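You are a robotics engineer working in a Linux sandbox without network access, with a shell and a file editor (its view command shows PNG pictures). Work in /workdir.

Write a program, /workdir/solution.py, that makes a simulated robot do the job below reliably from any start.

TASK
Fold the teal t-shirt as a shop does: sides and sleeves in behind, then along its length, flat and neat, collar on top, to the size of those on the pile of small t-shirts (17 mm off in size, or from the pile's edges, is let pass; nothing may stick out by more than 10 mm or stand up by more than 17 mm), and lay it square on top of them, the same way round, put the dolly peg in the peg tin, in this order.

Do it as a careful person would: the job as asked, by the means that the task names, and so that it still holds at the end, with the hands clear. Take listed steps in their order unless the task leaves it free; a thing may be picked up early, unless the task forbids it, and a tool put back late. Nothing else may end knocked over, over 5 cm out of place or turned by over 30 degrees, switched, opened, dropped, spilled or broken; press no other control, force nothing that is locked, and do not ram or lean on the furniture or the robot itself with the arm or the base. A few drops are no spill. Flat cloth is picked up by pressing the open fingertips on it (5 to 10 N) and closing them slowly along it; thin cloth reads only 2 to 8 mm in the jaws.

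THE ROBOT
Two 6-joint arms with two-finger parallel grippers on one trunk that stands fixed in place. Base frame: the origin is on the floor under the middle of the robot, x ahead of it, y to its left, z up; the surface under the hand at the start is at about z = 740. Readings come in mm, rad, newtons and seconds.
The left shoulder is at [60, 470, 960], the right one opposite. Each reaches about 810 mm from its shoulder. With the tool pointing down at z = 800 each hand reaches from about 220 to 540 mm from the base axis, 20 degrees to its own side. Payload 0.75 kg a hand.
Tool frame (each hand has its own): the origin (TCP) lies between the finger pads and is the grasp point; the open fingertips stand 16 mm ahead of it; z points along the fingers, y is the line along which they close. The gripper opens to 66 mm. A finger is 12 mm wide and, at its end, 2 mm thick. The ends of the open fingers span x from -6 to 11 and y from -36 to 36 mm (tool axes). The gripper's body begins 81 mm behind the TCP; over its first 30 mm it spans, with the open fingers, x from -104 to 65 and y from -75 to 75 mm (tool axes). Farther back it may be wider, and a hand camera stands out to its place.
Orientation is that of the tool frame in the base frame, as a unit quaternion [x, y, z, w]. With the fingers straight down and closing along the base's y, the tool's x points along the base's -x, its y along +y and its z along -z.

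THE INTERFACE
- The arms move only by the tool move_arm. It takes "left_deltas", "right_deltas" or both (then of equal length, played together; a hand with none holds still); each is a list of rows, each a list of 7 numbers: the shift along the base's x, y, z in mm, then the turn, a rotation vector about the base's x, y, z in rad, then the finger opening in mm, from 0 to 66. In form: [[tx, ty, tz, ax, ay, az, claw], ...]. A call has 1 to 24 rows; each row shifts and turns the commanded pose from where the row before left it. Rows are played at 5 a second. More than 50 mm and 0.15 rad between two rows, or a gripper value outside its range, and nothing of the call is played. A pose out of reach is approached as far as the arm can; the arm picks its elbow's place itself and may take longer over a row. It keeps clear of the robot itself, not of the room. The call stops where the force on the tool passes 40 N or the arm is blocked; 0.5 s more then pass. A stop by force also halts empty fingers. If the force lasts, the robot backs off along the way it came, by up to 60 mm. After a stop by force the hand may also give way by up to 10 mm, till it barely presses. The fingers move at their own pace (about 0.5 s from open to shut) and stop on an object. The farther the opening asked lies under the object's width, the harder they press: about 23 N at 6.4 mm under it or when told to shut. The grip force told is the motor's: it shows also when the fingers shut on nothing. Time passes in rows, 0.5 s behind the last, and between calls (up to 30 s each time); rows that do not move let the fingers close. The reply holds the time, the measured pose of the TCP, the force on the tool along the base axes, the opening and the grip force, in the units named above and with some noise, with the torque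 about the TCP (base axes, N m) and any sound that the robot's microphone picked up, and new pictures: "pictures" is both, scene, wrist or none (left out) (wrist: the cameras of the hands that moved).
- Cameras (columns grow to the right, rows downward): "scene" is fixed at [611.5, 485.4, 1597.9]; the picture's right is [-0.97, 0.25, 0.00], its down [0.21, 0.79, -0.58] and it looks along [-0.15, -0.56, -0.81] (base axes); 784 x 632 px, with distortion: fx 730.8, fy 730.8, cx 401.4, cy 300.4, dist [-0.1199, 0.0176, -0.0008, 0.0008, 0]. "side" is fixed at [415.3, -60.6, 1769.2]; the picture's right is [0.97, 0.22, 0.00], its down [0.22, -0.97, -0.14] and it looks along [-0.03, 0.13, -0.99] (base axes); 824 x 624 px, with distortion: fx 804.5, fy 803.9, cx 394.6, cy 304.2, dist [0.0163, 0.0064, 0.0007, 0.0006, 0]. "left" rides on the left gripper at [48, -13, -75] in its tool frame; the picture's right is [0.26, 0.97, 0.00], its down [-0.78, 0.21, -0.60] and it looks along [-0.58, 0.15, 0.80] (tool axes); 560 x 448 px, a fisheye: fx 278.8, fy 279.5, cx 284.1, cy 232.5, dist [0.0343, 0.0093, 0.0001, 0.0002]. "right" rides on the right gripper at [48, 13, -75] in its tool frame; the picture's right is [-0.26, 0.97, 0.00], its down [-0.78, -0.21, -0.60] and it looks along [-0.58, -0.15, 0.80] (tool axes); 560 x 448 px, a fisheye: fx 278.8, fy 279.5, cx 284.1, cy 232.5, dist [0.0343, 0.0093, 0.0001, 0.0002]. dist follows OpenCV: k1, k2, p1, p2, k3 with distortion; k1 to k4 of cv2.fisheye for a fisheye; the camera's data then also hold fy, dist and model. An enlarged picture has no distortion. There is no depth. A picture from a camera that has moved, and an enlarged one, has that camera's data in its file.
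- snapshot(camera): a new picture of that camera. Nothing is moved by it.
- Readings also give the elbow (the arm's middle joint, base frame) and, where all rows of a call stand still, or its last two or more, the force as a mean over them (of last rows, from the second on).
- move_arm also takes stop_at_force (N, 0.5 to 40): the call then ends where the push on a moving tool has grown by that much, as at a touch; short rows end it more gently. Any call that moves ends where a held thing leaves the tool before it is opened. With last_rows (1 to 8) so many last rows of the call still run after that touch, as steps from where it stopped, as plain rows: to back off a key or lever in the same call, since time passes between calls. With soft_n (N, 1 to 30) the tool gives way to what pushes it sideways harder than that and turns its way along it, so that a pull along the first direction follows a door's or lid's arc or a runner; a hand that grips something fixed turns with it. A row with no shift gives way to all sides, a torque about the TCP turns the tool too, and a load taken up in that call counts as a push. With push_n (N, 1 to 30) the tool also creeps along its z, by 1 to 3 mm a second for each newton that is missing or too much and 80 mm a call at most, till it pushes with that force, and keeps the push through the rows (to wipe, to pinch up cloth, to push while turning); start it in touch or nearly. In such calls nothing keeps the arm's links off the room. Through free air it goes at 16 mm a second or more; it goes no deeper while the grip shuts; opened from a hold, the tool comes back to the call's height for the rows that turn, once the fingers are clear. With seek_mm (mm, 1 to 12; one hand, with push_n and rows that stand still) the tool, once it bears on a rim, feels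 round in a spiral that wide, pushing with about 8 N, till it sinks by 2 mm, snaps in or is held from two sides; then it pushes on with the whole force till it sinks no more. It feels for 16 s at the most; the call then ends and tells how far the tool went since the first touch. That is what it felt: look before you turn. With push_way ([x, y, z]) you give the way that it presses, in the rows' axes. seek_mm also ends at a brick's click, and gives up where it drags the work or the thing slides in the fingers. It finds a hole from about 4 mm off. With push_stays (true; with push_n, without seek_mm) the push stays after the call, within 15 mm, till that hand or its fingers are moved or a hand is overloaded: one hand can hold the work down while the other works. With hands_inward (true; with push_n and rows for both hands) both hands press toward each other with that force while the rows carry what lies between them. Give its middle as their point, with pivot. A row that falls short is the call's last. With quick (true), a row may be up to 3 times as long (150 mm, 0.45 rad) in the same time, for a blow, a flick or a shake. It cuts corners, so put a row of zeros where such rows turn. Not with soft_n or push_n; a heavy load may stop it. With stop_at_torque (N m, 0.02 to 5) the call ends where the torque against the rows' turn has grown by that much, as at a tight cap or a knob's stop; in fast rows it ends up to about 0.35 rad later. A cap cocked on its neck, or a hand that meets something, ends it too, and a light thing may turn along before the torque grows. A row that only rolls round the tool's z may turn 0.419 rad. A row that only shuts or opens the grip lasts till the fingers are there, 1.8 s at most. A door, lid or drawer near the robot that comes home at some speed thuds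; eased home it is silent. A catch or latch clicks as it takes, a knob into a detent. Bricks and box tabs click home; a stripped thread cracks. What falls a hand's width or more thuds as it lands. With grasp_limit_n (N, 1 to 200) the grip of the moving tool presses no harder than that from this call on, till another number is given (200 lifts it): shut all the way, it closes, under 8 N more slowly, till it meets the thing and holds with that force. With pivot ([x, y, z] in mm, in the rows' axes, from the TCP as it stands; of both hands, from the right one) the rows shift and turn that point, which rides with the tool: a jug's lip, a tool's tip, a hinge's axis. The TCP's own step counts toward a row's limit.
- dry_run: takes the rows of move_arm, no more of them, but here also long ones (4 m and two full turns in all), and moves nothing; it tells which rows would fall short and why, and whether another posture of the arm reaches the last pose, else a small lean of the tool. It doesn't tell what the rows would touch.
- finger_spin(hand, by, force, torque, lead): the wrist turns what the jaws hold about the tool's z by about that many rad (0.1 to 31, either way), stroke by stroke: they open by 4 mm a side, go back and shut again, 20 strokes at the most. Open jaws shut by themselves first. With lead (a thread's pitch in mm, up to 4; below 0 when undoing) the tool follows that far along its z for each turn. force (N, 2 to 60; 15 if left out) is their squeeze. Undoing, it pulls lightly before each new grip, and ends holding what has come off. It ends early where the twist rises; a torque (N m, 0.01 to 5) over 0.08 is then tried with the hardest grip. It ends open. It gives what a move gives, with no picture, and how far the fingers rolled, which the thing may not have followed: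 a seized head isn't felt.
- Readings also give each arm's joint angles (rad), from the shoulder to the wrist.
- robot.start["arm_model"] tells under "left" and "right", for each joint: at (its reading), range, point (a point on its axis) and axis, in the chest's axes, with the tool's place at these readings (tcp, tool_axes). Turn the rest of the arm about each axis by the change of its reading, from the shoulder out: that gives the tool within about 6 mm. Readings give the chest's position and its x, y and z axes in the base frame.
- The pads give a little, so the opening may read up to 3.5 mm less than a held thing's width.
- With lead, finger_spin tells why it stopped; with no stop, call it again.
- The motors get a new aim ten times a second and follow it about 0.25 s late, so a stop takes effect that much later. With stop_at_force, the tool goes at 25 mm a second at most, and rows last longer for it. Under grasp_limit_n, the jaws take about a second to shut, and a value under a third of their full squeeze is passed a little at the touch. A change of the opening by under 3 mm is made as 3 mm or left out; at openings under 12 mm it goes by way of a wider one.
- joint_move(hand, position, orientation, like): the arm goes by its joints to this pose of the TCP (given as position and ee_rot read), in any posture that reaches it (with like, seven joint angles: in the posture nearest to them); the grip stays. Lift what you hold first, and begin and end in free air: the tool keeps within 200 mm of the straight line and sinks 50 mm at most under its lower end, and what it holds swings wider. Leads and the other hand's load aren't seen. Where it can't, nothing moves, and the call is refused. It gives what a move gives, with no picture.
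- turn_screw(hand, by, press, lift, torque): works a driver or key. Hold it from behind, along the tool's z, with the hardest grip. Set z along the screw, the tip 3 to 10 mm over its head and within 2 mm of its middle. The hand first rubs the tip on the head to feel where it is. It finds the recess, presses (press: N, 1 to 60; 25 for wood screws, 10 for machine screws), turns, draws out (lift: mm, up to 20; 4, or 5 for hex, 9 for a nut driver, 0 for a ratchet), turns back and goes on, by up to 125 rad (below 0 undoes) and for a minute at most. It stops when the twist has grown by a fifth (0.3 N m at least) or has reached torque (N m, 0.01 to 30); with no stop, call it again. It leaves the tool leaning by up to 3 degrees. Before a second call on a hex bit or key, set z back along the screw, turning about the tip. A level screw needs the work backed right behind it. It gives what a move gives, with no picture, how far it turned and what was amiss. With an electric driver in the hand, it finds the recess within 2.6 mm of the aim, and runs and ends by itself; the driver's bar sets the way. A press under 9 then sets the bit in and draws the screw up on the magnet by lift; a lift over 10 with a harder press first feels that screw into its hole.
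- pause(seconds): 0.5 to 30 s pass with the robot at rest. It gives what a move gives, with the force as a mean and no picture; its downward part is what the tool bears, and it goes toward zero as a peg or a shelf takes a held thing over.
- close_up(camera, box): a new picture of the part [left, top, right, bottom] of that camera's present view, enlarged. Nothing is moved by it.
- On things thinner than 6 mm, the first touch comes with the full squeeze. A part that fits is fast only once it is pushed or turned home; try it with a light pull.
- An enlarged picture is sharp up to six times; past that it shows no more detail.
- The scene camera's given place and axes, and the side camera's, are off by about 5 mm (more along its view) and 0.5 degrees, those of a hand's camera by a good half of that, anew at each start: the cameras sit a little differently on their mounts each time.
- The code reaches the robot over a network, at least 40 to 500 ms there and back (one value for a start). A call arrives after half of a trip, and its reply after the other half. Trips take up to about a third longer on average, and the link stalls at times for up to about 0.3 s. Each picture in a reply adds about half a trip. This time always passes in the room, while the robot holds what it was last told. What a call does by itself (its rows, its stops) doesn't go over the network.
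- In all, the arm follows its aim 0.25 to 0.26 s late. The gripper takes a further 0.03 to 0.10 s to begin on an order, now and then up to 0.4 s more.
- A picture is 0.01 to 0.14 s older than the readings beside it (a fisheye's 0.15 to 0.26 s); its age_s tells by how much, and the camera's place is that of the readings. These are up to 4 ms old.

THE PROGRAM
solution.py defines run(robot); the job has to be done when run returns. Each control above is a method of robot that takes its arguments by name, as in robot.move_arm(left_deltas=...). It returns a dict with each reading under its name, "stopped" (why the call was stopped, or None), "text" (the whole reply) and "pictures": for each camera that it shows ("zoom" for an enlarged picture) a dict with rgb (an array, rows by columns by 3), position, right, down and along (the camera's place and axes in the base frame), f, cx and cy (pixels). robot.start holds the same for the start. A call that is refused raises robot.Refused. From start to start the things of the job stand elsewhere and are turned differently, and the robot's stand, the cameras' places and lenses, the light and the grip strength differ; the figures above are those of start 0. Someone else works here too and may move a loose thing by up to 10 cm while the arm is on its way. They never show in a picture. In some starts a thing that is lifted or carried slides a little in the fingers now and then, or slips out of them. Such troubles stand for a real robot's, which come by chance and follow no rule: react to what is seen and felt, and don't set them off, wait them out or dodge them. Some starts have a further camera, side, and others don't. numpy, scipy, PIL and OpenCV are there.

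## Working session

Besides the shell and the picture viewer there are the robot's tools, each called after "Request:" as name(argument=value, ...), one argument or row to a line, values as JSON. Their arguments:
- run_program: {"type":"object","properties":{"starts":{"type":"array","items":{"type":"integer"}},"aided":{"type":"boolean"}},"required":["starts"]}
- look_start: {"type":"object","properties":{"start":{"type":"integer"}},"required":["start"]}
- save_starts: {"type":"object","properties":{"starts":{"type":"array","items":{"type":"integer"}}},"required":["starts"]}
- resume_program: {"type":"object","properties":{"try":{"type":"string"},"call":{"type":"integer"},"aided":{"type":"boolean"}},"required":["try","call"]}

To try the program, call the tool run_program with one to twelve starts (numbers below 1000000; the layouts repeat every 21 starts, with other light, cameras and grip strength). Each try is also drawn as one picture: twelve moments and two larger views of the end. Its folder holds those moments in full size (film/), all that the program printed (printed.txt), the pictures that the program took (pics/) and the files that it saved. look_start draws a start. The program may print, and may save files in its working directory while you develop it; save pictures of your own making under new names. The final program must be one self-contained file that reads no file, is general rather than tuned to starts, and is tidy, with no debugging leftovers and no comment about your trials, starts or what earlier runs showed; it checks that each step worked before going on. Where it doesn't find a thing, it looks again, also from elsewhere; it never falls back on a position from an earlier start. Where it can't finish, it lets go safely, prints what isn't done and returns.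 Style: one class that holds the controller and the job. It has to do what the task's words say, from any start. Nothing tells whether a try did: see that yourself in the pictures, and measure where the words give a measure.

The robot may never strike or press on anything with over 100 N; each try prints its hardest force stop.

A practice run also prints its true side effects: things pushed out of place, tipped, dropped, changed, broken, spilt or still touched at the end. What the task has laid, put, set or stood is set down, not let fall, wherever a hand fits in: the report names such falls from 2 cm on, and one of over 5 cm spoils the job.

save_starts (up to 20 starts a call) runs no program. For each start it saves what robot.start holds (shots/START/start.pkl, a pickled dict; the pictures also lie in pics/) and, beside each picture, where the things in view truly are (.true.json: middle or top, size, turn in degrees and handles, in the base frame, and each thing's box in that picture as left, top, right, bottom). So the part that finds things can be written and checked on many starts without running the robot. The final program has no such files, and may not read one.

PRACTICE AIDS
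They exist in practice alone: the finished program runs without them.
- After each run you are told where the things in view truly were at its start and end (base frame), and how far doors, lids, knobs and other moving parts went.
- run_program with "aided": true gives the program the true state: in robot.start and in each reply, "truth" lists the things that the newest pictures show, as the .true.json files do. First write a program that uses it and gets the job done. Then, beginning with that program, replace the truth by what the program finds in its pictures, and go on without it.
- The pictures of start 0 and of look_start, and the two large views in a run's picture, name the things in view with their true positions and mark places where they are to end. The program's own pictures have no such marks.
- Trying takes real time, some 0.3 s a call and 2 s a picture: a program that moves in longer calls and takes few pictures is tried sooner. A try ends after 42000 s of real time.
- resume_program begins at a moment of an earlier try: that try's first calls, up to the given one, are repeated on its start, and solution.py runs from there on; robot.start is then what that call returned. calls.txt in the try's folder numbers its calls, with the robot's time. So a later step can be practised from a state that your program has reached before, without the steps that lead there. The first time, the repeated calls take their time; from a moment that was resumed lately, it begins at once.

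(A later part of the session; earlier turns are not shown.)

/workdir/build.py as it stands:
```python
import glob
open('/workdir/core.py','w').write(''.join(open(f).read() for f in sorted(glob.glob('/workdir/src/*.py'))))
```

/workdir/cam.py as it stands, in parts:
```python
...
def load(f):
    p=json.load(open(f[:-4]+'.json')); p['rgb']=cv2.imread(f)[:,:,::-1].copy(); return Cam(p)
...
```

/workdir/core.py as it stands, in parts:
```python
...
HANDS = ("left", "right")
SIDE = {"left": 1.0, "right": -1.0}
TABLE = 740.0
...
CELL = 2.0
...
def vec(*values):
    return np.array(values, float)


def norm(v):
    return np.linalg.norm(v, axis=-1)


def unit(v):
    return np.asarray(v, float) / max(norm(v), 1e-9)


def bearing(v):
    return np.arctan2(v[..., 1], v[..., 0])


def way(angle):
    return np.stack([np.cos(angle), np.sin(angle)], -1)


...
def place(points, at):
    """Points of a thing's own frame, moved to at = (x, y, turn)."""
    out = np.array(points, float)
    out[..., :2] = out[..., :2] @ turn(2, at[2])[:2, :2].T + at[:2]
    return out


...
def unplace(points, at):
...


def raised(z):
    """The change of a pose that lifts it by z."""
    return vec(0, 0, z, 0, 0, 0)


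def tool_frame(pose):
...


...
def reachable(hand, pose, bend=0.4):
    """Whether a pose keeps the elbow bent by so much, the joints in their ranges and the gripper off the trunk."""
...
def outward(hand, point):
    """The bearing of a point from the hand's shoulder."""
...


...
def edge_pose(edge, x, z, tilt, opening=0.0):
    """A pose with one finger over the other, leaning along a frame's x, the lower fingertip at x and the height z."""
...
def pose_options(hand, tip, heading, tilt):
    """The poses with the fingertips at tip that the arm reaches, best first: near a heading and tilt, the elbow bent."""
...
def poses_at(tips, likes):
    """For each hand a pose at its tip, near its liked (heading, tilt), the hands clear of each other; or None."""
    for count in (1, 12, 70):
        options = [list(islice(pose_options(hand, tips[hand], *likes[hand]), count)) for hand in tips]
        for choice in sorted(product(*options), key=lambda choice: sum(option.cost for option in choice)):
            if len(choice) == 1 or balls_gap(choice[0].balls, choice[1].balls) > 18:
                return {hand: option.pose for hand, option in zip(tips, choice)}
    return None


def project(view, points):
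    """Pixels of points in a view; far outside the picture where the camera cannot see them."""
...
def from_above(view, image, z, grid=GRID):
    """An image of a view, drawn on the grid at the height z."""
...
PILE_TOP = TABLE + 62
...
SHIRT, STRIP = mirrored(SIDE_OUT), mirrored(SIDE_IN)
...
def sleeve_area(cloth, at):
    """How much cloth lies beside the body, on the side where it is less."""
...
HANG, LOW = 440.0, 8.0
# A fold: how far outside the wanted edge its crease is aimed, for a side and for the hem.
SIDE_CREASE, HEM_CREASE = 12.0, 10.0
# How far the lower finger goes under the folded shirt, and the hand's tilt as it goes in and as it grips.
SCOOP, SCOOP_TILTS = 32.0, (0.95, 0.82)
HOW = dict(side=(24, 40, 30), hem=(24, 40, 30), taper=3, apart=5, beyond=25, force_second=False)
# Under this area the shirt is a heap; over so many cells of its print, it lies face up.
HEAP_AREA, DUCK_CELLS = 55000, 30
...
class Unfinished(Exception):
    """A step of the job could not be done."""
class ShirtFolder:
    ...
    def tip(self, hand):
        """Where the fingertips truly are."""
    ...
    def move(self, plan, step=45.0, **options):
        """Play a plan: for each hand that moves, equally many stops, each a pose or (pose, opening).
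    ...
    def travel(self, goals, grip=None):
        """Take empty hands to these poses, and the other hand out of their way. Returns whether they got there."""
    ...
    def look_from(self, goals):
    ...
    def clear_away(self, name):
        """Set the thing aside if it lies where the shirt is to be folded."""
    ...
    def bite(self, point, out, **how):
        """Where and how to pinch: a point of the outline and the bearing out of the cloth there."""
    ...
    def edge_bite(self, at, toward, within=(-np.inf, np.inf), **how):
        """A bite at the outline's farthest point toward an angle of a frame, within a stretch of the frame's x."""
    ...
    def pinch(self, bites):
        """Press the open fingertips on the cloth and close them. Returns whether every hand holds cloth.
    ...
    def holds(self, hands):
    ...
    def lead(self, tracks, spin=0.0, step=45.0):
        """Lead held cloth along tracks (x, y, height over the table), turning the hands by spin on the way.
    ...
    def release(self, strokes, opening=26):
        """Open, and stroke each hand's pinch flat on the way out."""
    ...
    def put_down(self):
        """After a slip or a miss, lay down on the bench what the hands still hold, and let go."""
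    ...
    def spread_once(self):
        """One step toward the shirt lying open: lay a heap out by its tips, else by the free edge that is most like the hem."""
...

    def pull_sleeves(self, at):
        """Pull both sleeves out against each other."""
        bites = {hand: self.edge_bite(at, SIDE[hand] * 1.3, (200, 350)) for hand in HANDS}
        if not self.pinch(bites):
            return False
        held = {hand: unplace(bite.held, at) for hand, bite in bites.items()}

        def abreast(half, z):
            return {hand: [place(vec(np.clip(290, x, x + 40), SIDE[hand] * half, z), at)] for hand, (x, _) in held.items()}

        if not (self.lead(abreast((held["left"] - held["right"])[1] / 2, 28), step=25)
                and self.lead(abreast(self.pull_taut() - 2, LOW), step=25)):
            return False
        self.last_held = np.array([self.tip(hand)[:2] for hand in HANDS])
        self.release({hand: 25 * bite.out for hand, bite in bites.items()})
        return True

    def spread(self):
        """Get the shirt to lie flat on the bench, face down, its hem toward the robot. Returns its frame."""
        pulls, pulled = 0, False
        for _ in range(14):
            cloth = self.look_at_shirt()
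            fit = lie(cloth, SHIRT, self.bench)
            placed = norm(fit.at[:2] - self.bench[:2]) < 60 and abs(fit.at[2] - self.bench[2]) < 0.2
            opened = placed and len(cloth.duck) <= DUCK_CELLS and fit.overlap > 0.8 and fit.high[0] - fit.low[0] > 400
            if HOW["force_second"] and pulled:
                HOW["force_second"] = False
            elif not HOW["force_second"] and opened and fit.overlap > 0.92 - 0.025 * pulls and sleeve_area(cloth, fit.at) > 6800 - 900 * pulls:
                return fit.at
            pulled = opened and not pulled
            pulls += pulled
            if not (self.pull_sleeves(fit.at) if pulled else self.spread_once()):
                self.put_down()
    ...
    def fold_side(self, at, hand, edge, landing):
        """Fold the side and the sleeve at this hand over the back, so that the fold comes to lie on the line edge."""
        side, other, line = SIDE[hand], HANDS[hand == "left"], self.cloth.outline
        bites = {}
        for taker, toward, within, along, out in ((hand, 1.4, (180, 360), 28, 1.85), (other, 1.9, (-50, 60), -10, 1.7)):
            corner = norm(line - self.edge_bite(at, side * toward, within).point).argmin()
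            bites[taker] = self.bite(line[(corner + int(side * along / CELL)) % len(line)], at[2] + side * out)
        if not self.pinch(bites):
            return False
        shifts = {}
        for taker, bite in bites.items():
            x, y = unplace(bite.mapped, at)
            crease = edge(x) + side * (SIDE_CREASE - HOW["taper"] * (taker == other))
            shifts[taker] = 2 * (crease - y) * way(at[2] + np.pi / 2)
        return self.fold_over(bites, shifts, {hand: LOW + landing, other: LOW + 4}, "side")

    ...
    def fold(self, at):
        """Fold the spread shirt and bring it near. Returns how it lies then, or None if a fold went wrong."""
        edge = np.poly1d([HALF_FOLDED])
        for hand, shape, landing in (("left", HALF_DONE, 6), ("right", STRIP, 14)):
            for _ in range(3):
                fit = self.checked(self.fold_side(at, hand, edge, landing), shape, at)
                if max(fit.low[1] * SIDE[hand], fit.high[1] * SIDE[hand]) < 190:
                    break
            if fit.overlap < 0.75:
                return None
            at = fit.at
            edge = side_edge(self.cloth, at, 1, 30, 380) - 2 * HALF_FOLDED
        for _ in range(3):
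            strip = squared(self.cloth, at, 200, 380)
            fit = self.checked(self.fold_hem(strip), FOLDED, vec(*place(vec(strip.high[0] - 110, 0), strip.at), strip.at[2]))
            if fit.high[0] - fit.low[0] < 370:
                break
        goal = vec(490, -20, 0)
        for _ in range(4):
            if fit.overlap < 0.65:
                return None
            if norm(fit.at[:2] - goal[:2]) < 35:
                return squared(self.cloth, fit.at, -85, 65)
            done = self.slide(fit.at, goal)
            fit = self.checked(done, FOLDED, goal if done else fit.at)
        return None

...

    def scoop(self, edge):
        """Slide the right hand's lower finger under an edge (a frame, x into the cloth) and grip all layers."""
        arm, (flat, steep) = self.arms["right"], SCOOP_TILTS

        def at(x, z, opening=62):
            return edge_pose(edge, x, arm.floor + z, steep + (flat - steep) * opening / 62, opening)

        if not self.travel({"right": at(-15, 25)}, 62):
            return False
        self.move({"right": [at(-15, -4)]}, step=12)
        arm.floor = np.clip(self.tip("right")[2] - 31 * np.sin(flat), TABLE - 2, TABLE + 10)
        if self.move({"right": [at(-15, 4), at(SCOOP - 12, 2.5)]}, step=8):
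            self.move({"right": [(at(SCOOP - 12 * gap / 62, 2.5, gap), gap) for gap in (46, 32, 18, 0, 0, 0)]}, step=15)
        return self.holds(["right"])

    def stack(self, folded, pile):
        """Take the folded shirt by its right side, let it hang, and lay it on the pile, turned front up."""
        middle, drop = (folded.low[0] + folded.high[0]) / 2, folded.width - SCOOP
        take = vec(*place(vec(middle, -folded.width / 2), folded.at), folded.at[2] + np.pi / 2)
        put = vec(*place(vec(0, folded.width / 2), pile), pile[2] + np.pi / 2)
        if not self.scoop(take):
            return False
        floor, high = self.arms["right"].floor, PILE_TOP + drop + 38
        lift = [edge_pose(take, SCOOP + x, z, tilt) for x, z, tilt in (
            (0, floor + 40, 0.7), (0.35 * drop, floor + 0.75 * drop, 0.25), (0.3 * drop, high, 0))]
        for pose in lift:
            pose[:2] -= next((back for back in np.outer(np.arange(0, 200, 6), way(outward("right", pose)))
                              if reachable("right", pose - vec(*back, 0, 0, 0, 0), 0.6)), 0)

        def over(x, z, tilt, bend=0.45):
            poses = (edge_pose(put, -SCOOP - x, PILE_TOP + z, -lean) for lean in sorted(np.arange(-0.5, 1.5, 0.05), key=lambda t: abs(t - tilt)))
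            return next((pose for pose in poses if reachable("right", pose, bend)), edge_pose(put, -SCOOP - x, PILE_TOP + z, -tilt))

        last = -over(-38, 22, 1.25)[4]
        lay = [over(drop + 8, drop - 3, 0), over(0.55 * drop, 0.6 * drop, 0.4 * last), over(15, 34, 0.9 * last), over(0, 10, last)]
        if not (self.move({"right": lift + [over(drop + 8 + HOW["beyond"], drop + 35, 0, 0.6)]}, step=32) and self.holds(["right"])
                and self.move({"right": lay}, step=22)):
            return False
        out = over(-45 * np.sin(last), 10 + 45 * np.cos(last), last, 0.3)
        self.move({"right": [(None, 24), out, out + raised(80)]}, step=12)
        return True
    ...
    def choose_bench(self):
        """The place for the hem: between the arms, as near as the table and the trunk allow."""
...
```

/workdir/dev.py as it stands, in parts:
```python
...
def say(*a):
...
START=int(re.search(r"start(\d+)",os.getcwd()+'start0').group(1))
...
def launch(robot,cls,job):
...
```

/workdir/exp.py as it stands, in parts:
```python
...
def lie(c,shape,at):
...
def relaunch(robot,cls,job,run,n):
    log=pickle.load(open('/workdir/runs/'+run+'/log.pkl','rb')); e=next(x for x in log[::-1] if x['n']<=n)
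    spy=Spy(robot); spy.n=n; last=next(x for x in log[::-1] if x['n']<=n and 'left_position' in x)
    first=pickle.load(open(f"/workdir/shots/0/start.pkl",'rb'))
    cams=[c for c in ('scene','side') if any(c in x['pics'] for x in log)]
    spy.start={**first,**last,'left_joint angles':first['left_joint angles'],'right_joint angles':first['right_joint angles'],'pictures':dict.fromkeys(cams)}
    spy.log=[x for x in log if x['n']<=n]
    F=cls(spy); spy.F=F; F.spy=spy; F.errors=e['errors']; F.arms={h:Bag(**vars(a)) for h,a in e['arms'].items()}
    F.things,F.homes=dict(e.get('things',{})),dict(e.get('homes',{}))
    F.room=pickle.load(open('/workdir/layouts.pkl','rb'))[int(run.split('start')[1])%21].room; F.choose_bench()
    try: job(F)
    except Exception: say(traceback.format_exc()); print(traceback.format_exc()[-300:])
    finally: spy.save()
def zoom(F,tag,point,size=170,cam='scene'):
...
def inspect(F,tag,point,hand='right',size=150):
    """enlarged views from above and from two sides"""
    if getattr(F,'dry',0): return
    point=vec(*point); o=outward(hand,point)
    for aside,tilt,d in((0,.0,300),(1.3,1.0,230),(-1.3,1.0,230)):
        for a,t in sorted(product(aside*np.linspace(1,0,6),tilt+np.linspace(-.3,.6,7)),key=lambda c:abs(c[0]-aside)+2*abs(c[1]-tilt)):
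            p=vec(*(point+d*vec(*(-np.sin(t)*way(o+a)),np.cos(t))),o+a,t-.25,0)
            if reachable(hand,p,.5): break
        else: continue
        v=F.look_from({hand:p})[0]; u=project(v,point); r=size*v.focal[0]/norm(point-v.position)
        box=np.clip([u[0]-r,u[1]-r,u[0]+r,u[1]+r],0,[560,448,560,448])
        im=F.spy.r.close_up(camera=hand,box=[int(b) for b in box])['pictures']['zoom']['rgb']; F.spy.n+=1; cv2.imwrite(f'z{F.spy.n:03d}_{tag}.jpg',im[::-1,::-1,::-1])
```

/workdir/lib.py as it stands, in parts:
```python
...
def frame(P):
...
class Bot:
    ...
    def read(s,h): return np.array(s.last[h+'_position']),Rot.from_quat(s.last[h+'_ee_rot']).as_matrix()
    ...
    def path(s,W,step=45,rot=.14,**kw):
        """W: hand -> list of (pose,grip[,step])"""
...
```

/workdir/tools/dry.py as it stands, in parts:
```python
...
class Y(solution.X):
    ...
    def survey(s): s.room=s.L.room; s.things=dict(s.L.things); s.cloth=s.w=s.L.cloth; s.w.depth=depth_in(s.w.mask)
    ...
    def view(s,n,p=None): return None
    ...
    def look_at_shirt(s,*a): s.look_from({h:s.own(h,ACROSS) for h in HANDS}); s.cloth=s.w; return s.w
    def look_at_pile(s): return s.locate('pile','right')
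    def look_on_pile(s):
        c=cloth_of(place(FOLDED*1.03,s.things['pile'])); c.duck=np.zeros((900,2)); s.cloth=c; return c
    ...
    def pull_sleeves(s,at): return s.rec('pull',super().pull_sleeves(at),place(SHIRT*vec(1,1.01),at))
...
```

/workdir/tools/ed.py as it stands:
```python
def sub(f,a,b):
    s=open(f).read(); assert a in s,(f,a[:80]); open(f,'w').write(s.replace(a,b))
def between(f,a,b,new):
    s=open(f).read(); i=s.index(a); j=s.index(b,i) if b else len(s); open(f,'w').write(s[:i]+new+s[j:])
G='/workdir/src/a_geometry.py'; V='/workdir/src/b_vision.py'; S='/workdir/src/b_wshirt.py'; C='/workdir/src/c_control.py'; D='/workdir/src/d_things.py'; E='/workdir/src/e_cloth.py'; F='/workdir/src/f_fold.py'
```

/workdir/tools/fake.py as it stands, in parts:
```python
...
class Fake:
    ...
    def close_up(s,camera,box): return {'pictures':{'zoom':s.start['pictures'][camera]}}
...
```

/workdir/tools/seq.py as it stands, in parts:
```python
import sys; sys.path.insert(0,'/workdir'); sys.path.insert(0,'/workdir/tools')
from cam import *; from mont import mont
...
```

View /workdir/view/z2.png

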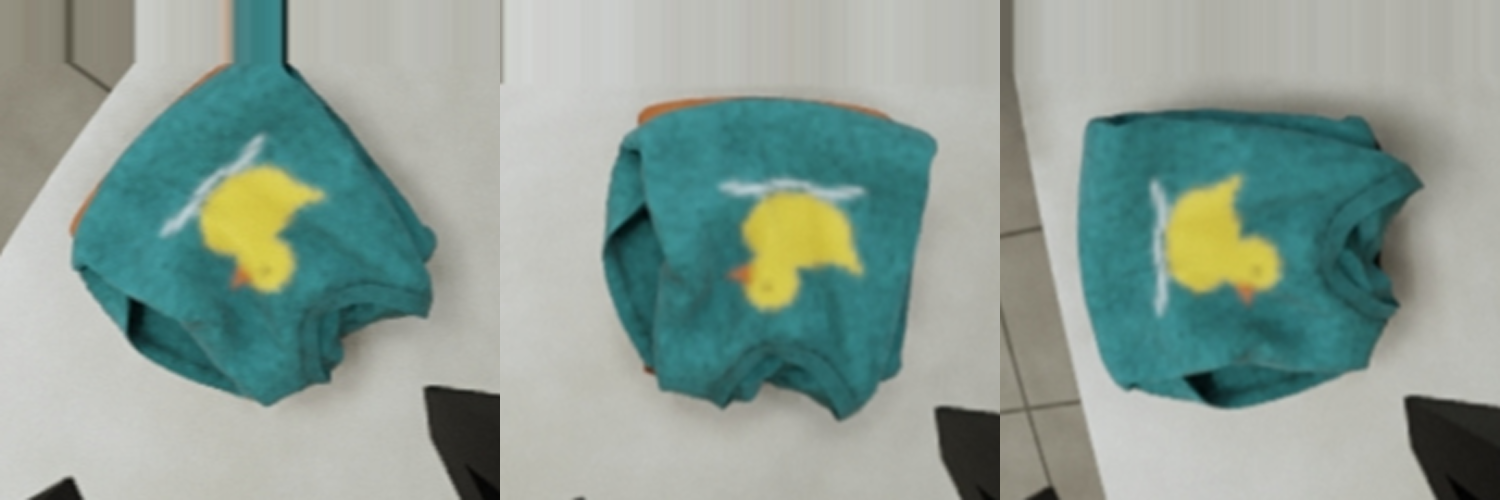

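```bash
cd /workdir && cp -r src src_old28 && cat > /tmp/e.py <<'E'
import sys; sys.path.insert(0,'/workdir/tools')
from ed import *
sub(G,"for count in (1, 12, 70):","for count in (1, 12, 70, 250):")
between(C,"HOW = dict(","# Under this area","HOW = dict(side=(24, 40, 30), hem=(24, 40, 30), taper=8, apart=3, pull=False, face=np.pi / 2, scoop=32, along=0, bulge=0.25, drag=10, back=0, step=40)\n")
sub(C,"SIDE_CREASE, HEM_CREASE = 12.0, 10.0","SIDE_CREASE, HEM_CREASE = 12.0, 14.0")
between(E,"    def pull_sleeves(self, at):","",'''    def pull_sleeves(self, at):
        """Pull both sleeves out against each other."""
        bites = {hand: self.edge_bite(at, SIDE[hand] * np.pi / 2, (275, 310)) for hand in HANDS}
        if not self.pinch(bites):
            return False
        held = {hand: unplace(bite.held, at) for hand, bite in bites.items()}
        if not self.lead({hand: [place(vec(x, y, 32), at), place(vec(x + 8, SIDE[hand] * 200, LOW), at)]
                          for hand, (x, y) in held.items()}, step=25):
            return False
        self.last_held = np.array([self.tip(hand)[:2] for hand in HANDS])
        self.release({hand: 25 * bite.out for hand, bite in bites.items()})
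        return True

    def spread(self):
        """Get the shirt to lie flat on the bench, face down, its hem toward the robot. Returns its frame."""
        lays, pulled = 0, False
        for _ in range(14):
            cloth = self.look_at_shirt()
            fit = lie(cloth, SHIRT, self.bench)
            placed = norm(fit.at[:2] - self.bench[:2]) < 60 and abs(fit.at[2] - self.bench[2]) < 0.2
            opened = placed and len(cloth.duck) <= DUCK_CELLS and fit.overlap > 0.8 and fit.high[0] - fit.low[0] > 400
            flat = opened and fit.overlap > 0.905 - 0.012 * lays and sleeve_area(cloth, fit.at) > 4000 - 700 * lays
            if flat and (pulled or not HOW["pull"]):
                return fit.at
            lays += opened
            pulled = flat
            if opened:
                self.last_held = np.zeros((2, 2))
            if not (self.pull_sleeves(fit.at) if flat else self.spread_once()):
                self.put_down()
        raise Unfinished("the t-shirt could not be spread out")
''')
sub(F,'''        bites = {}
        for taker, toward, within, along, out in ((hand, 1.4, (180, 360), 28, 1.85), (other, 1.9, (-50, 60), -10, 1.7)):
            corner = norm(line - self.edge_bite(at, side * toward, within).point).argmin()
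            bites[taker] = self.bite(line[(corner + int(side * along / CELL)) % len(line)], at[2] + side * out)
''','''        corner = norm(line - self.edge_bite(at, side * 1.9, (-50, 60)).point).argmin()
        bites = {hand: self.edge_bite(at, side * 1.7, (280, 292)),
                 other: self.bite(line[(corner - int(side * 10 / CELL)) % len(line)], at[2] + side * 1.7)}
''')
sub(F,"        goal = vec(490, -20, 0)\n","        goal = vec(490, -20, 0) if HOW[\"face\"] < 2 else vec(440, -40, -np.pi / 2)\n")
between(F,"    def scoop(self, edge):","    def look_on_pile",'''    def scoop(self, edge):
        """Slide the right hand's lower finger under an edge (a frame, x into the cloth) and grip all layers."""
        arm, (flat, steep), SCOOP = self.arms["right"], SCOOP_TILTS, HOW["scoop"]

        def at(x, z, opening=62):
            return edge_pose(edge, x, arm.floor + z, steep + (flat - steep) * opening / 62, opening)

        if not self.travel({"right": at(-15, 25)}, 62):
            return False
        self.move({"right": [at(-15, -4)]}, step=12)
        arm.floor = np.clip(self.tip("right")[2] - 31 * np.sin(flat), TABLE - 2, TABLE + 10)
        if self.move({"right": [at(-15, 4), at(SCOOP - 12, 2.5)]}, step=8):
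            self.move({"right": [(at(SCOOP - 12 * gap / 62, 2.5, gap), gap) for gap in (46, 32, 18, 0, 0, 0)]}, step=15)
        return self.holds(["right"])

    def stack(self, folded, pile):
        """Take the folded shirt by its right side, let it hang, and lay it on the pile, turned front up."""
        SCOOP, face, along = HOW["scoop"], HOW["face"], HOW["along"]
        across = folded.width if face < 2 else folded.high[0] - folded.low[0]
        middle, drop = (folded.low[0] + folded.high[0]) / 2, across - 1.2 * SCOOP
        take = vec(*place(vec(middle + along, 0) - across / 2 * way(face), folded.at), folded.at[2] + face)
        put = vec(*place(vec(along, 0) + (drop - across / 2) * way(np.pi - face), pile), pile[2] + np.pi - face)
        if not self.scoop(take):
            return False
        floor, high = self.arms["right"].floor, PILE_TOP + drop + 42
        lift = [edge_pose(take, SCOOP + x, z, tilt) for x, z, tilt in (
            (0, floor + 40, 0.7), (0.35 * drop, floor + 0.75 * drop, 0.25), (0.3 * drop, high, 0))]
        for pose in lift:
            pose[:2] -= next((back for back in np.outer(np.arange(0, 200, 6), way(outward("right", pose)))
                              if reachable("right", pose - vec(*back, 0, 0, 0, 0), 0.6)), 0)

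        def over(x, z, tilt, bend=0.45):
            poses = (edge_pose(put, -x, PILE_TOP + z, -lean) for lean in sorted(np.arange(-0.8, 1.5, 0.05), key=lambda t: abs(t - tilt)))
            return next((pose for pose in poses if reachable("right", pose, bend)), edge_pose(put, -x, PILE_TOP + z, -tilt))

        last = -over(-SCOOP, 25, 1.25)[4]
        lay = []
        for s in np.linspace(0, 1, 6):
            bulge = 2 * HOW["bulge"] * s * (1 - s) * drop
            lay.append(over((drop + HOW["drag"]) * (1 - s) - bulge - HOW["back"] * s, (drop + 3) * (1 - s) + bulge + 10 * s, last * min(1, 1.15 * s)))
        lay += [over(0, 10, last)] * bool(HOW["back"])
        if not (self.move({"right": lift}, step=HOW["step"]) and self.hook("hang")
                and self.move({"right": [over(drop + HOW["drag"] + 15, drop + 40, 0, 0.6)]}, step=HOW["step"]) and self.holds(["right"])
                and self.move({"right": lay}, step=30)):
            return False
        out = over(-(1.2 * SCOOP + 12) * np.sin(max(last, 0.9)), 10 + (1.2 * SCOOP + 12) * np.cos(max(last, 0.9)), last, 0.3)
        self.move({"right": [(None, 24), out, out + raised(80)]}, step=20)
        return True

    def hook(self, tag):
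        return True

''')
E
python /tmp/e.py && python build.py && cat >> exp.py <<'E'
def camera_pose(hand,at,like):
    p=vec(0,0,0,*like); tcp,ax=tool_frame(p); p[:3]=at-(tcp+ax@vec(48,-13*SIDE[hand],-75)); return p
def above(F,point,hand='right'):
    o=outward(hand,point)
    for back,h,t,r in product((0,40,80,120,160),(380,340,300),(.5,.7,.3),(2.6,)):
        p=camera_pose(hand,point+vec(*(-back*way(o)),h),(o,t,r))
        if reachable(hand,p,.5): return F.look_from({hand:p})[0]
def peek(F,point,like,d,hand='right'):
    ax=tool_frame(vec(0,0,0,*like))[1]@vec(-.58,-.15,.8)
    for el in(.95,1.1,.8,1.25,.65):
        p=camera_pose(hand,point+d*vec(*(-np.cos(el)*unit(ax[:2])),np.sin(el)),like)
        if reachable(hand,p,.4): say('PEEK',F.spy.n); return F.look_from({hand:p})[0]
def report(F,tag,point):
    v=above(F,point)
    if getattr(F,'dry',0) or v is None: return
    u=project(v,point); r=160*v.focal[0]/norm(point-v.position); box=np.clip([u[0]-r,u[1]-r,u[0]+r,u[1]+r],0,[560,448,560,448])
    pic=F.spy.close_up(camera='right',box=[int(b) for b in box])['pictures']['zoom']; z=F.view('right',pic)
    t,o=F.spy.truth['teal t-shirt'],F.spy.truth['folded orange t-shirt']; T=vec(*o['centre'][:2],np.radians(o['yaw']+90)) if point[2]>790 else F.frame
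    g=np.stack(np.meshgrid(np.arange(150,-150,-.6),np.arange(150,-150,-.6),indexing='ij'),-1)
    im=np.uint8(from_above(z,z.rgb,point[2],place(g,T)))[:,:,::-1].copy(); cv2.rectangle(im,(250-157,250-191),(250+157,250+191),(0,0,255),1)
    c=unplace(np.array(t['corners'])[:,:2],T); c=c[np.argsort(bearing(c))]; base=802 if point[2]>790 else 740
    for q in c: cv2.circle(im,np.int32(250-q[::-1]/.6).tolist(),4,(0,0,255),-1)
    cv2.imwrite(f'z{F.spy.n:03d}_{tag}.jpg',im)
    say('REPORT',tag,'com',unplace(t['centre'][:2],T).round(),'neck',unplace(t['neck'][:2],T).round(),c.round().astype(int).tolist(),'z',t['centre'][2]-base,t['top_z']-base,'slab',o['centre'][:2],o['yaw'])
def touch(F,frame,z,path,opening,tilt=.6,hand='right'):
    ps=[next(pose_options(hand,place(vec(x,y,z+h),frame),frame[2],tilt)).pose for x,y,h in path]
    F.travel({hand:ps[0]},opening); F.move({hand:ps[1:]},step=22)
E
cat > solution.py <<'E'
import sys; sys.path.insert(0,'/workdir')
from exp import *
STARTS=[85,86,87,88,89,90,91,92,94,95,96,98]
VAR=[dict(),dict(scoop=50),dict(scoop=50,along=15),dict(face=np.pi,scoop=70),dict(along=15,bulge=.15),dict(scoop=50,bulge=.35),
     dict(scoop=50,back=12),dict(scoop=42,bulge=.15,drag=25),dict(face=np.pi,scoop=58),dict(scoop=62),dict(scoop=42,along=28),dict(scoop=42,along=10,back=12,drag=0)]
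class Y(X):
    def hook(s,tag): zoom(s,tag,s.tip('right')-vec(0,0,50),150); return True
def job(F):
    k=STARTS.index(START) if START in STARTS else int(os.environ.get('K',0))
    HOW.update(VAR[k],pull=k%2==1,apart=(0,5)[k%4>1]); say(HOW)
    F.survey(); F.choose_bench()
    for n in('tin','peg'): F.clear_away(n)
    f=F.fold(F.spread())
    if f is None: return say('BAD FOLD')
    F.frame=f.at; report(F,'folded',vec(*f.at[:2],755))
    if HOW['face']<2: peek(F,vec(*f.at[:2],755),(f.at[2]+np.pi/2,.9,np.pi/2),240)
    pile=F.look_at_pile(); P=vec(*pile[:2],815)
    above(F,P)
    for t in(-1.2,-.9,-.6):
        if peek(F,P-vec(0,0,20),(pile[2]+np.pi/2,t,np.pi/2),230): break
    ok=F.stack(f,pile); say('STACK',ok)
    if not ok: return F.put_down()
    report(F,'laid',P); inspect(F,'laid',P)
    touch(F,pile,PILE_TOP,[(x,0,h) for x in(50,-5,-60) for h in(58,9,58)],60); report(F,'patted',P)
    touch(F,pile,PILE_TOP,[(35,25,58),(35,25,15),(50,45,15),(50,45,58)],30); report(F,'stroked',P)
def run(robot): launch(robot,Y,job)
E
python - <<'E'
import sys; sys.path.insert(0,'/workdir/tools')
from ed import *
sub('/workdir/exp.py',"for aside,tilt,d in((0,.0,300),(1.3,1.0,230),(-1.3,1.0,230)):","for aside,tilt,d in((1.3,1.0,230),(-1.3,1.0,230)):")
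E
cat tools/dry.py tools/fake.py | head -120
```

```text
from fake import *
import solution
L=pickle.load(open('layouts.pkl','rb')); st=pickle.load(open('shots/0/start.pkl','rb'))
def cloth_of(poly):
    m=draw(poly); return Bag(mask=m,area=m.sum()*4,centre=GRID[m].mean(0),outline=outline(m),depth=depth_in(m),duck=np.zeros((0,2)),hidden=0,views=[])
ks=[int(a) for a in sys.argv[1:]] or list(L)
os.makedirs('/tmp/fk',exist_ok=True); os.chdir('/tmp/fk'); open('out.txt','w')
class Y(solution.X):
    dry=1
    def survey(s): s.room=s.L.room; s.things=dict(s.L.things); s.cloth=s.w=s.L.cloth; s.w.depth=depth_in(s.w.mask)
    def locate(s,n,h=None): s.look_at(h or s.nearer_hand(s.things[n]),vec(*s.things[n][:2],TABLE),230); return s.things[n]
    def view(s,n,p=None): return None
    def edge_shift(s,v,b): return vec(0,0)
    def look_at_shirt(s,*a): s.look_from({h:s.own(h,ACROSS) for h in HANDS}); s.cloth=s.w; return s.w
    def look_at_pile(s): return s.locate('pile','right')
    def look_on_pile(s):
        c=cloth_of(place(FOLDED*1.03,s.things['pile'])); c.duck=np.zeros((900,2)); s.cloth=c; return c
    def gap(s,h): return 12 if s.name=='peg' and s.arms[h].grip==0 else super().gap(h)
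    name=None
    def carry(s,n,g,r=0):
        s.name=n; ok=super().carry(n,g,r); s.name=None; s.inn=r>0; return ok
    inn=False
    def peg_in_tin(s): return s.inn
    def pull_taut(s): return max(150,norm(s.tip('left')-s.tip('right'))/2+5)
    def rec(s,n,ok,w=None):
        s.line.append(f"{n}{'' if ok else ' FAIL'}@{s.robot.r.t:.0f}")
        if w is not None: s.w=cloth_of(w)
        return ok
    def drag(s,h,b,g): return s.rec('drag',super().drag(h,b,g),s.w.outline+(g-b.point)*.9)
    def lay(s,b,e,f,t):
        s.k+=1; ok=super().lay(b,e,f,t)
        return s.rec('lay',ok,place(SHIRT*vec(1,.97),s.bench+(vec(70,10,.35) if s.k==1 else vec(4,5,.02))))
    def pull_sleeves(s,at): return s.rec('pull',super().pull_sleeves(at),place(SHIRT*vec(1,1.01),at))
    def fold_side(s,at,h,*a): return s.rec('side',super().fold_side(at,h,*a),place(HALF_DONE if h=='left' else STRIP,at))
    def fold_hem(s,f): return s.rec('hem',super().fold_hem(f),place(FOLDED*1.03+vec(320,0),f.at))
    def slide(s,at,g): return s.rec('slide',super().slide(at,g),place(FOLDED*1.03,g))
    def stack(s,*a): ok=super().stack(*a); return s.rec(f"stack{s.arms['right'].pose[4]:.2f}",ok)
for k in ks:
    def job(F):
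        F.L=L[k]; F.line=[]; F.k=0; t=time.time(); dev.say('LAYOUT',k)
        try: solution.job(F)
        finally: print(k,f'{time.time()-t:.0f}s',' '.join(F.line),'end',round(F.robot.r.t),flush=True)
    dev.launch(Fake(st),Y,job)
"""dry test of a job against a fake robot that follows its commands and replays pictures"""
from off import *
import dev,os
class Fake:
    class Refused(Exception): pass
    def __init__(s,start): 
        s.start=start; s.state={k:v for k,v in start.items() if k!='pictures'}; s.t=0
        s.cmd={h:[vec(*start[h+'_position']),Rotation.from_quat(start[h+'_ee_rot']).as_matrix()] for h in HANDS}
    def move_arm(s,**kw):
        for h in HANDS:
            R=kw.get(h+'_deltas')
            if R is None: continue
            assert 1<=len(R)<=24
            for r in R:
                assert norm(r[:3])<=50 and norm(r[3:6])<=.15 and 0<=r[6]<=66,r
                q0=arm_joints(h,*s.cmd[h])
                s.cmd[h]=[s.cmd[h][0]+r[:3],Rotation.from_rotvec(r[3:6]).as_matrix()@s.cmd[h][1]]
                q=arm_joints(h,*s.cmd[h])
                if abs(q-q0).max()>.8 or abs(q[5])>3.03 or abs(q[3])>3.0 or q[1]>-.15 or q[4]>2.19 or q[2]<.1: dev.say('JOINT',h,s.cmd[h][0],q0,q); print('JOINT',h,s.cmd[h][0],q0,q)
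            q=arm_joints(h,*s.cmd[h]); p,A=arm_chain(h,q-joint_lag(h,q,np.zeros(6)))[:2]
            under=max(745-p[2]-16*A[2,2],0); p=p+vec(0,0,under)
            s.state.update({h+'_position':list(p),h+'_ee_rot':list(Rotation.from_matrix(A).as_quat()),h+'_finger_gap':max(R[-1][6],3),h+'_wrist_force':[0,0,3+under*1.2]}); n=len(R)
        s.t+=n*.2+.5; s.state.update(time_s=round(s.t,1),stopped=None,text='')
        return dict(s.state)
    def close_up(s,camera,box): return {'pictures':{'zoom':s.start['pictures'][camera]}}
    def snapshot(s,camera): return {'pictures':{camera:s.start['pictures'][camera]}}
```

```bash
cd /workdir && k=0; for l in 1 2 3 4 5 6 7 8 10 11 12 14; do K=$k python tools/dry.py $l 2>&1 | cut -c1-220 | tail -4; grep -c PEEK /tmp/fk/out.txt; k=$((k+1)); done; python - <<'E'
import sys; sys.path.insert(0,'/workdir')
from core import *
import time
for w in (165,150,140,130):
    t=time.time(); p=poses_at({h:vec(280,SIDE[h]*(w/2-12)-10,744) for h in HANDS},{'left':(-.78,.1),'right':(.78,.1)}); print(w,p and {h:x[3:5].round(2) for h,x in p.items()},round(time.time()-t,1))
E
```

```text
1 5s drag@51 lay@83 lay@114 side@136 side@152 hem@186 slide@201 stack-1.25@258 end 295
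4
JOINT right [ 638.6 -154.   814.9] [ 0.6 -0.5  1.2 -1.6  0.2  1.8] [ 0.5 -0.5  1.1 -0.7  0.2  0.8]
JOINT right [ 349.2 -723.8  855.6] [-0.8 -1.3  2.2  1.2  0.2 -1.5] [-0.9 -1.3  2.3  2.1  0.3 -2.5]
JOINT right [ 356.8 -727.   881.2] [-0.9 -1.3  2.3  2.1  0.4 -2.4] [-0.8 -1.3  2.2  1.2  0.3 -1.5]
2 6s drag@47 lay@78 lay@110 pull@129 side@145 side@161 hem@185 slide@200 stack-1.25@259 end 296
4
JOINT left [603.  221.3 811.9] [-0.4 -0.7  1.5 -1.8  0.2  2. ] [-0.4 -0.7  1.4 -0.7  0.2  0.9]
JOINT left [491.7  81.8 933.4] [-0.7 -0.4  0.2 -0.1  1.8  1.8] [-0.7 -0.3  0.  -0.2  1.9  1.7]
JOINT left [496.9  82.9 932.7] [-0.7 -0.3  0.  -0.2  1.9  1.7] [-0.7 -0.3  0.  -0.2  1.8  1.6]
3 12s drag@59 lay@91 lay@123 side@144 side@160 hem@195 slide@210 stack-1.25@267 end 325
4
JOINT right [ 535.4 -535.5  936.9] [-0.1 -0.4  0.2 -0.3  2.2  1. ] [-0.  -0.3  0.2 -0.3  2.3  0.9]
JOINT right [ 535.4 -535.5  936.9] [-0.  -0.3  0.2 -0.3  2.3  0.9] [-0.  -0.3  0.2 -0.3  2.3  0.9]
JOINT right [ 540.7 -538.7  958.2] [-0.  -0.3  0.2 -0.3  2.3  0.9] [-0.1 -0.4  0.3 -0.2  2.2  1. ]
4 4s lay@61 lay@93 pull@112 side@129 side@145 hem@169 slide@186 stack-0.50@239 end 292
3
5 4s lay@54 lay@85 side@107 side@123 hem@157 slide@172 stack-1.25@230 end 286
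4
6 4s lay@50 lay@82 pull@101 side@117 side@134 hem@158 slide@173 stack-0.85@228 end 263
4
JOINT left [510.3  92.8 921.4] [-0.7 -0.4  0.1  0.   1.8 -1.9] [-0.7 -0.3  0.  -0.   1.8 -1.9]
JOINT left [512.7  87.4 908.9] [-0.7 -0.3  0.  -0.   1.8 -1.9] [-0.7 -0.3  0.  -0.   1.8 -2. ]
JOINT left [515.   81.9 896.4] [-0.7 -0.3  0.  -0.   1.8 -2. ] [-0.7 -0.2  0.  -0.1  1.8 -2. ]
7 4s lay@58 lay@89 side@110 side@126 hem@161 slide@177 stack-1.25@236 end 292
4
JOINT right [470.6 -78.4 885.3] [ 0.7 -0.2  0.   0.2  1.9 -1.7] [ 0.7 -0.2  0.   0.2  1.9 -1.6]
JOINT right [476.9 -77.7 884.6] [ 0.7 -0.2  0.   0.2  1.9 -1.6] [ 0.7 -0.2  0.   0.3  1.9 -1.5]
JOINT right [488.4 -72.5 917.9] [ 0.7 -0.2  0.   0.3  1.9 -1.5] [ 0.6 -0.3  0.1  0.4  1.8 -1.5]
8 3s lay@50 lay@82 pull@101 side@117 side@133 hem@168 slide@183 stack-1.25@240 end 277
4
JOINT right [ 485.4 -577.6  955.3] [-0.1 -0.6  0.7 -0.4  2.1  1. ] [-0.1 -0.5  0.6 -0.4  2.2  1. ]
JOINT right [ 485.4 -577.6  955.3] [-0.1 -0.5  0.6 -0.4  2.2  1. ] [-0.1 -0.5  0.6 -0.4  2.2  1. ]
10 4s lay@54 lay@86 side@107 side@123 hem@157 slide@174 stack-0.85@227 end 280
3
JOINT left [731.6 291.6 814.3] [-0.3 -0.5  1.1  1.6  0.3 -1.7] [-0.3 -0.4  0.9  0.6  0.4 -0.8]
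11 4s lay@54 lay@86 pull@105 side@121 side@137 hem@161 slide@176 stack-1.25@234 end 271
4
12 4s lay@56 lay@88 side@109 side@126 hem@159 slide@174 stack-1.25@232 end 281
4
14 4s drag@51 lay@82 lay@114 pull@133 side@149 side@165 hem@189 slide@204 stack-1.25@262 end 299
4
165 {'left': array([-0.78,  0.36]), 'right': array([0.08, 0.18])} 0.7
150 {'left': array([-0.67,  0.1 ]), 'right': array([1.34, 0.72])} 0.8
140 {'left': array([-0.67,  0.06]), 'right': array([1.35, 0.72])} 0.8
130 {'left': array([-0.68, -0.06]), 'right': array([1.36, 0.72])} 0.8
```

```bash
cd /workdir && python - <<'E'
import sys; sys.path.insert(0,'/workdir')
from core import *
import time
for a in (2.36,2.0,1.7):
  for w in (180,165,150,135):
    t=time.time(); p=poses_at({h:vec(280,SIDE[h]*(w/2-12)-10,744) for h in HANDS},{'left':(-a,.1),'right':(a,.1)}); print(a,w,p and {h:x[3:5].round(2) for h,x in p.items()},round(time.time()-t,1))
for w in (180,165,150,135):
    t=time.time(); p=poses_at({h:vec(670,SIDE[h]*(w/2-12)-10,780) for h in HANDS},{'left':(-1,.5),'right':(1,.5)}); print(a,w,p and {h:x[3:5].round(2) for h,x in p.items()},round(time.time()-t,1))
E
grep 'fold_hem\|fold_over' runs/028_start67/out.txt | tail -6 | cut -c1-220
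```

```text
2.36 180 {'left': array([-2.47,  0.06]), 'right': array([2.45, 0.54])} 0.2
2.36 165 {'left': array([-2.62,  0.1 ]), 'right': array([2.36, 0.54])} 0.2
2.36 150 {'left': array([-2.63,  0.1 ]), 'right': array([2.36, 0.6 ])} 0.3
2.36 135 {'left': array([-2.49,  0.06]), 'right': array([2.36, 0.72])} 0.8
2.0 180 {'left': array([-2.  ,  0.48]), 'right': array([2.  , 0.54])} 0.3
2.0 165 {'left': array([-2.06,  0.54]), 'right': array([2.18, 0.54])} 0.3
2.0 150 {'left': array([-2. ,  0.6]), 'right': array([2. , 0.6])} 1.0
2.0 135 {'left': array([-2.  ,  0.66]), 'right': array([2.  , 0.66])} 1.0
1.7 180 {'left': array([-1.7 ,  0.54]), 'right': array([1.75, 0.48])} 0.2
1.7 165 {'left': array([-1.7 ,  0.54]), 'right': array([1.7, 0.6])} 0.7
1.7 150 {'left': array([-1.7 ,  0.66]), 'right': array([1.76, 0.54])} 0.8
1.7 135 {'left': array([-1.7 ,  0.66]), 'right': array([1.7 , 0.66])} 0.9
1.7 180 {'left': array([-0.86,  0.96]), 'right': array([0.84, 0.9 ])} 0.0
1.7 165 {'left': array([-0.87,  0.96]), 'right': array([0.85, 0.9 ])} 0.0
1.7 150 {'left': array([-0.6 ,  0.84]), 'right': array([0.86, 0.9 ])} 0.0
1.7 135 None 0.1
#178 fold_over/release t=321.4 real=133 l:[283. -60. 811.] t0.5 e=[2. 0. 1.] Fz=-5 g=11.1 r:[572. -11. 814.] t0.8 e=[-2. -0. -4.] Fz=-7 g=11.2
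#191 fold_hem/pinch t=353.0 real=21 l:[275.  63. 752.] t0.6 e=[ 1. -1.  8.] Fz=14 g=43.3 r:[268. -74. 745.] t0.1 e=[-0.  1.  4.] Fz=10 g=43.6
#192 fold_hem/pinch t=354.1 real=28 l:[277.  61. 752.] t0.6 e=[ 3. -4.  8.] Fz=10 g=3.2 r:[269. -73. 745.] t0.1 e=[1. 3. 3.] Fz=9 g=3.9
#193 fold_over/lead t=358.1 real=91 l:[485.  54. 898.] t1.0 e=[-130.    1.  102.] Fz=1 g=3.1 r:[479. -73. 894.] t0.9 e=[-129.    4.  101.] Fz=-4 g=3.8
#194 fold_over/lead t=361.7 real=78 l:[613.  53. 794.] t1.0 e=[-2. -1. -2.] Fz=3 g=3.0 r:[609. -77. 793.] t0.9 e=[ 2. -0. -1.] Fz=3 g=3.6
#195 fold_over/release t=363.9 real=43 l:[644.  52. 846.] t1.0 e=[-1. -1. -0.] Fz=-6 g=40.0 r:[637. -78. 840.] t0.9 e=[-1.  0. -4.] Fz=-6 g=39.6
```

```bash
cd /workdir && cat > /tmp/e.py <<'E'
import sys; sys.path.insert(0,'/workdir/tools')
from ed import *
between(F,"        out = over(-(1.2 * SCOOP","        return True\n\n    def hook",'''        up, back = (1.2 * SCOOP + 12) * way(max(last, 0.9))
        self.move({"right": [(None, 24), over(-back, 10 + up, last, 0.3), over(-back, 80 + up, last, 0.3)]}, step=20)
''')
E
python /tmp/e.py && python build.py && K=3 python tools/dry.py 4 | cut -c1-200; K=8 python tools/dry.py 10 | cut -c1-200; python - <<'E'
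import sys; sys.path.insert(0,'/workdir/tools')
from fake import *
import exp
os.chdir('/tmp/fk'); open('out.txt','w')
st=pickle.load(open('/workdir/shots/0/start.pkl','rb'))
log=pickle.load(open('/workdir/runs/028_start66/log.pkl','rb'))
def job(F):
    for e in log:
        for t in e.get('truth') or []: F.spy.truth[t['name']]=t
    exp.report(F,'x',vec(528,-534,815)); F.frame=vec(490,0,0); exp.report(F,'x',vec(490,-20,755))
dev.launch(Fake(st),exp.X,job)
print(open('out.txt').read()[-900:])
E
```

```text
4 3s lay@61 lay@93 pull@112 side@129 side@145 hem@169 slide@186 stack-0.35@239 end 291
10 3s lay@54 lay@86 side@107 side@123 hem@157 slide@174 stack-0.70@227 end 280
#1 look_from/travel t=5.1 real=0 l:[ 298.  472. 1075.] t0.0 e=[-2.  2. -5.] Fz=3 g=66.0 r:[ 534. -548. 1080.] t0.5 e=[  6.  -1. -12.] Fz=3 g=66.0
REPORT x com [-5.  4.] neck [101.  -5.] [[-99, -66], [107, -96], [81, 78], [-103, 75]] z 16.0 50.0 slab [540.0, -644.0] -59.0
#4 look_from/travel t=8.4 real=0 r:[ 496.  -23. 1023.] t0.5 e=[-5.  6. -9.] Fz=3 g=66.0
REPORT x com [  44. -643.] neck [ 139. -596.] [[-77, -633], [-1, -752], [79, -535], [191, -671]] z 78.0 112.0 slab [540.0, -644.0] -59.0
```

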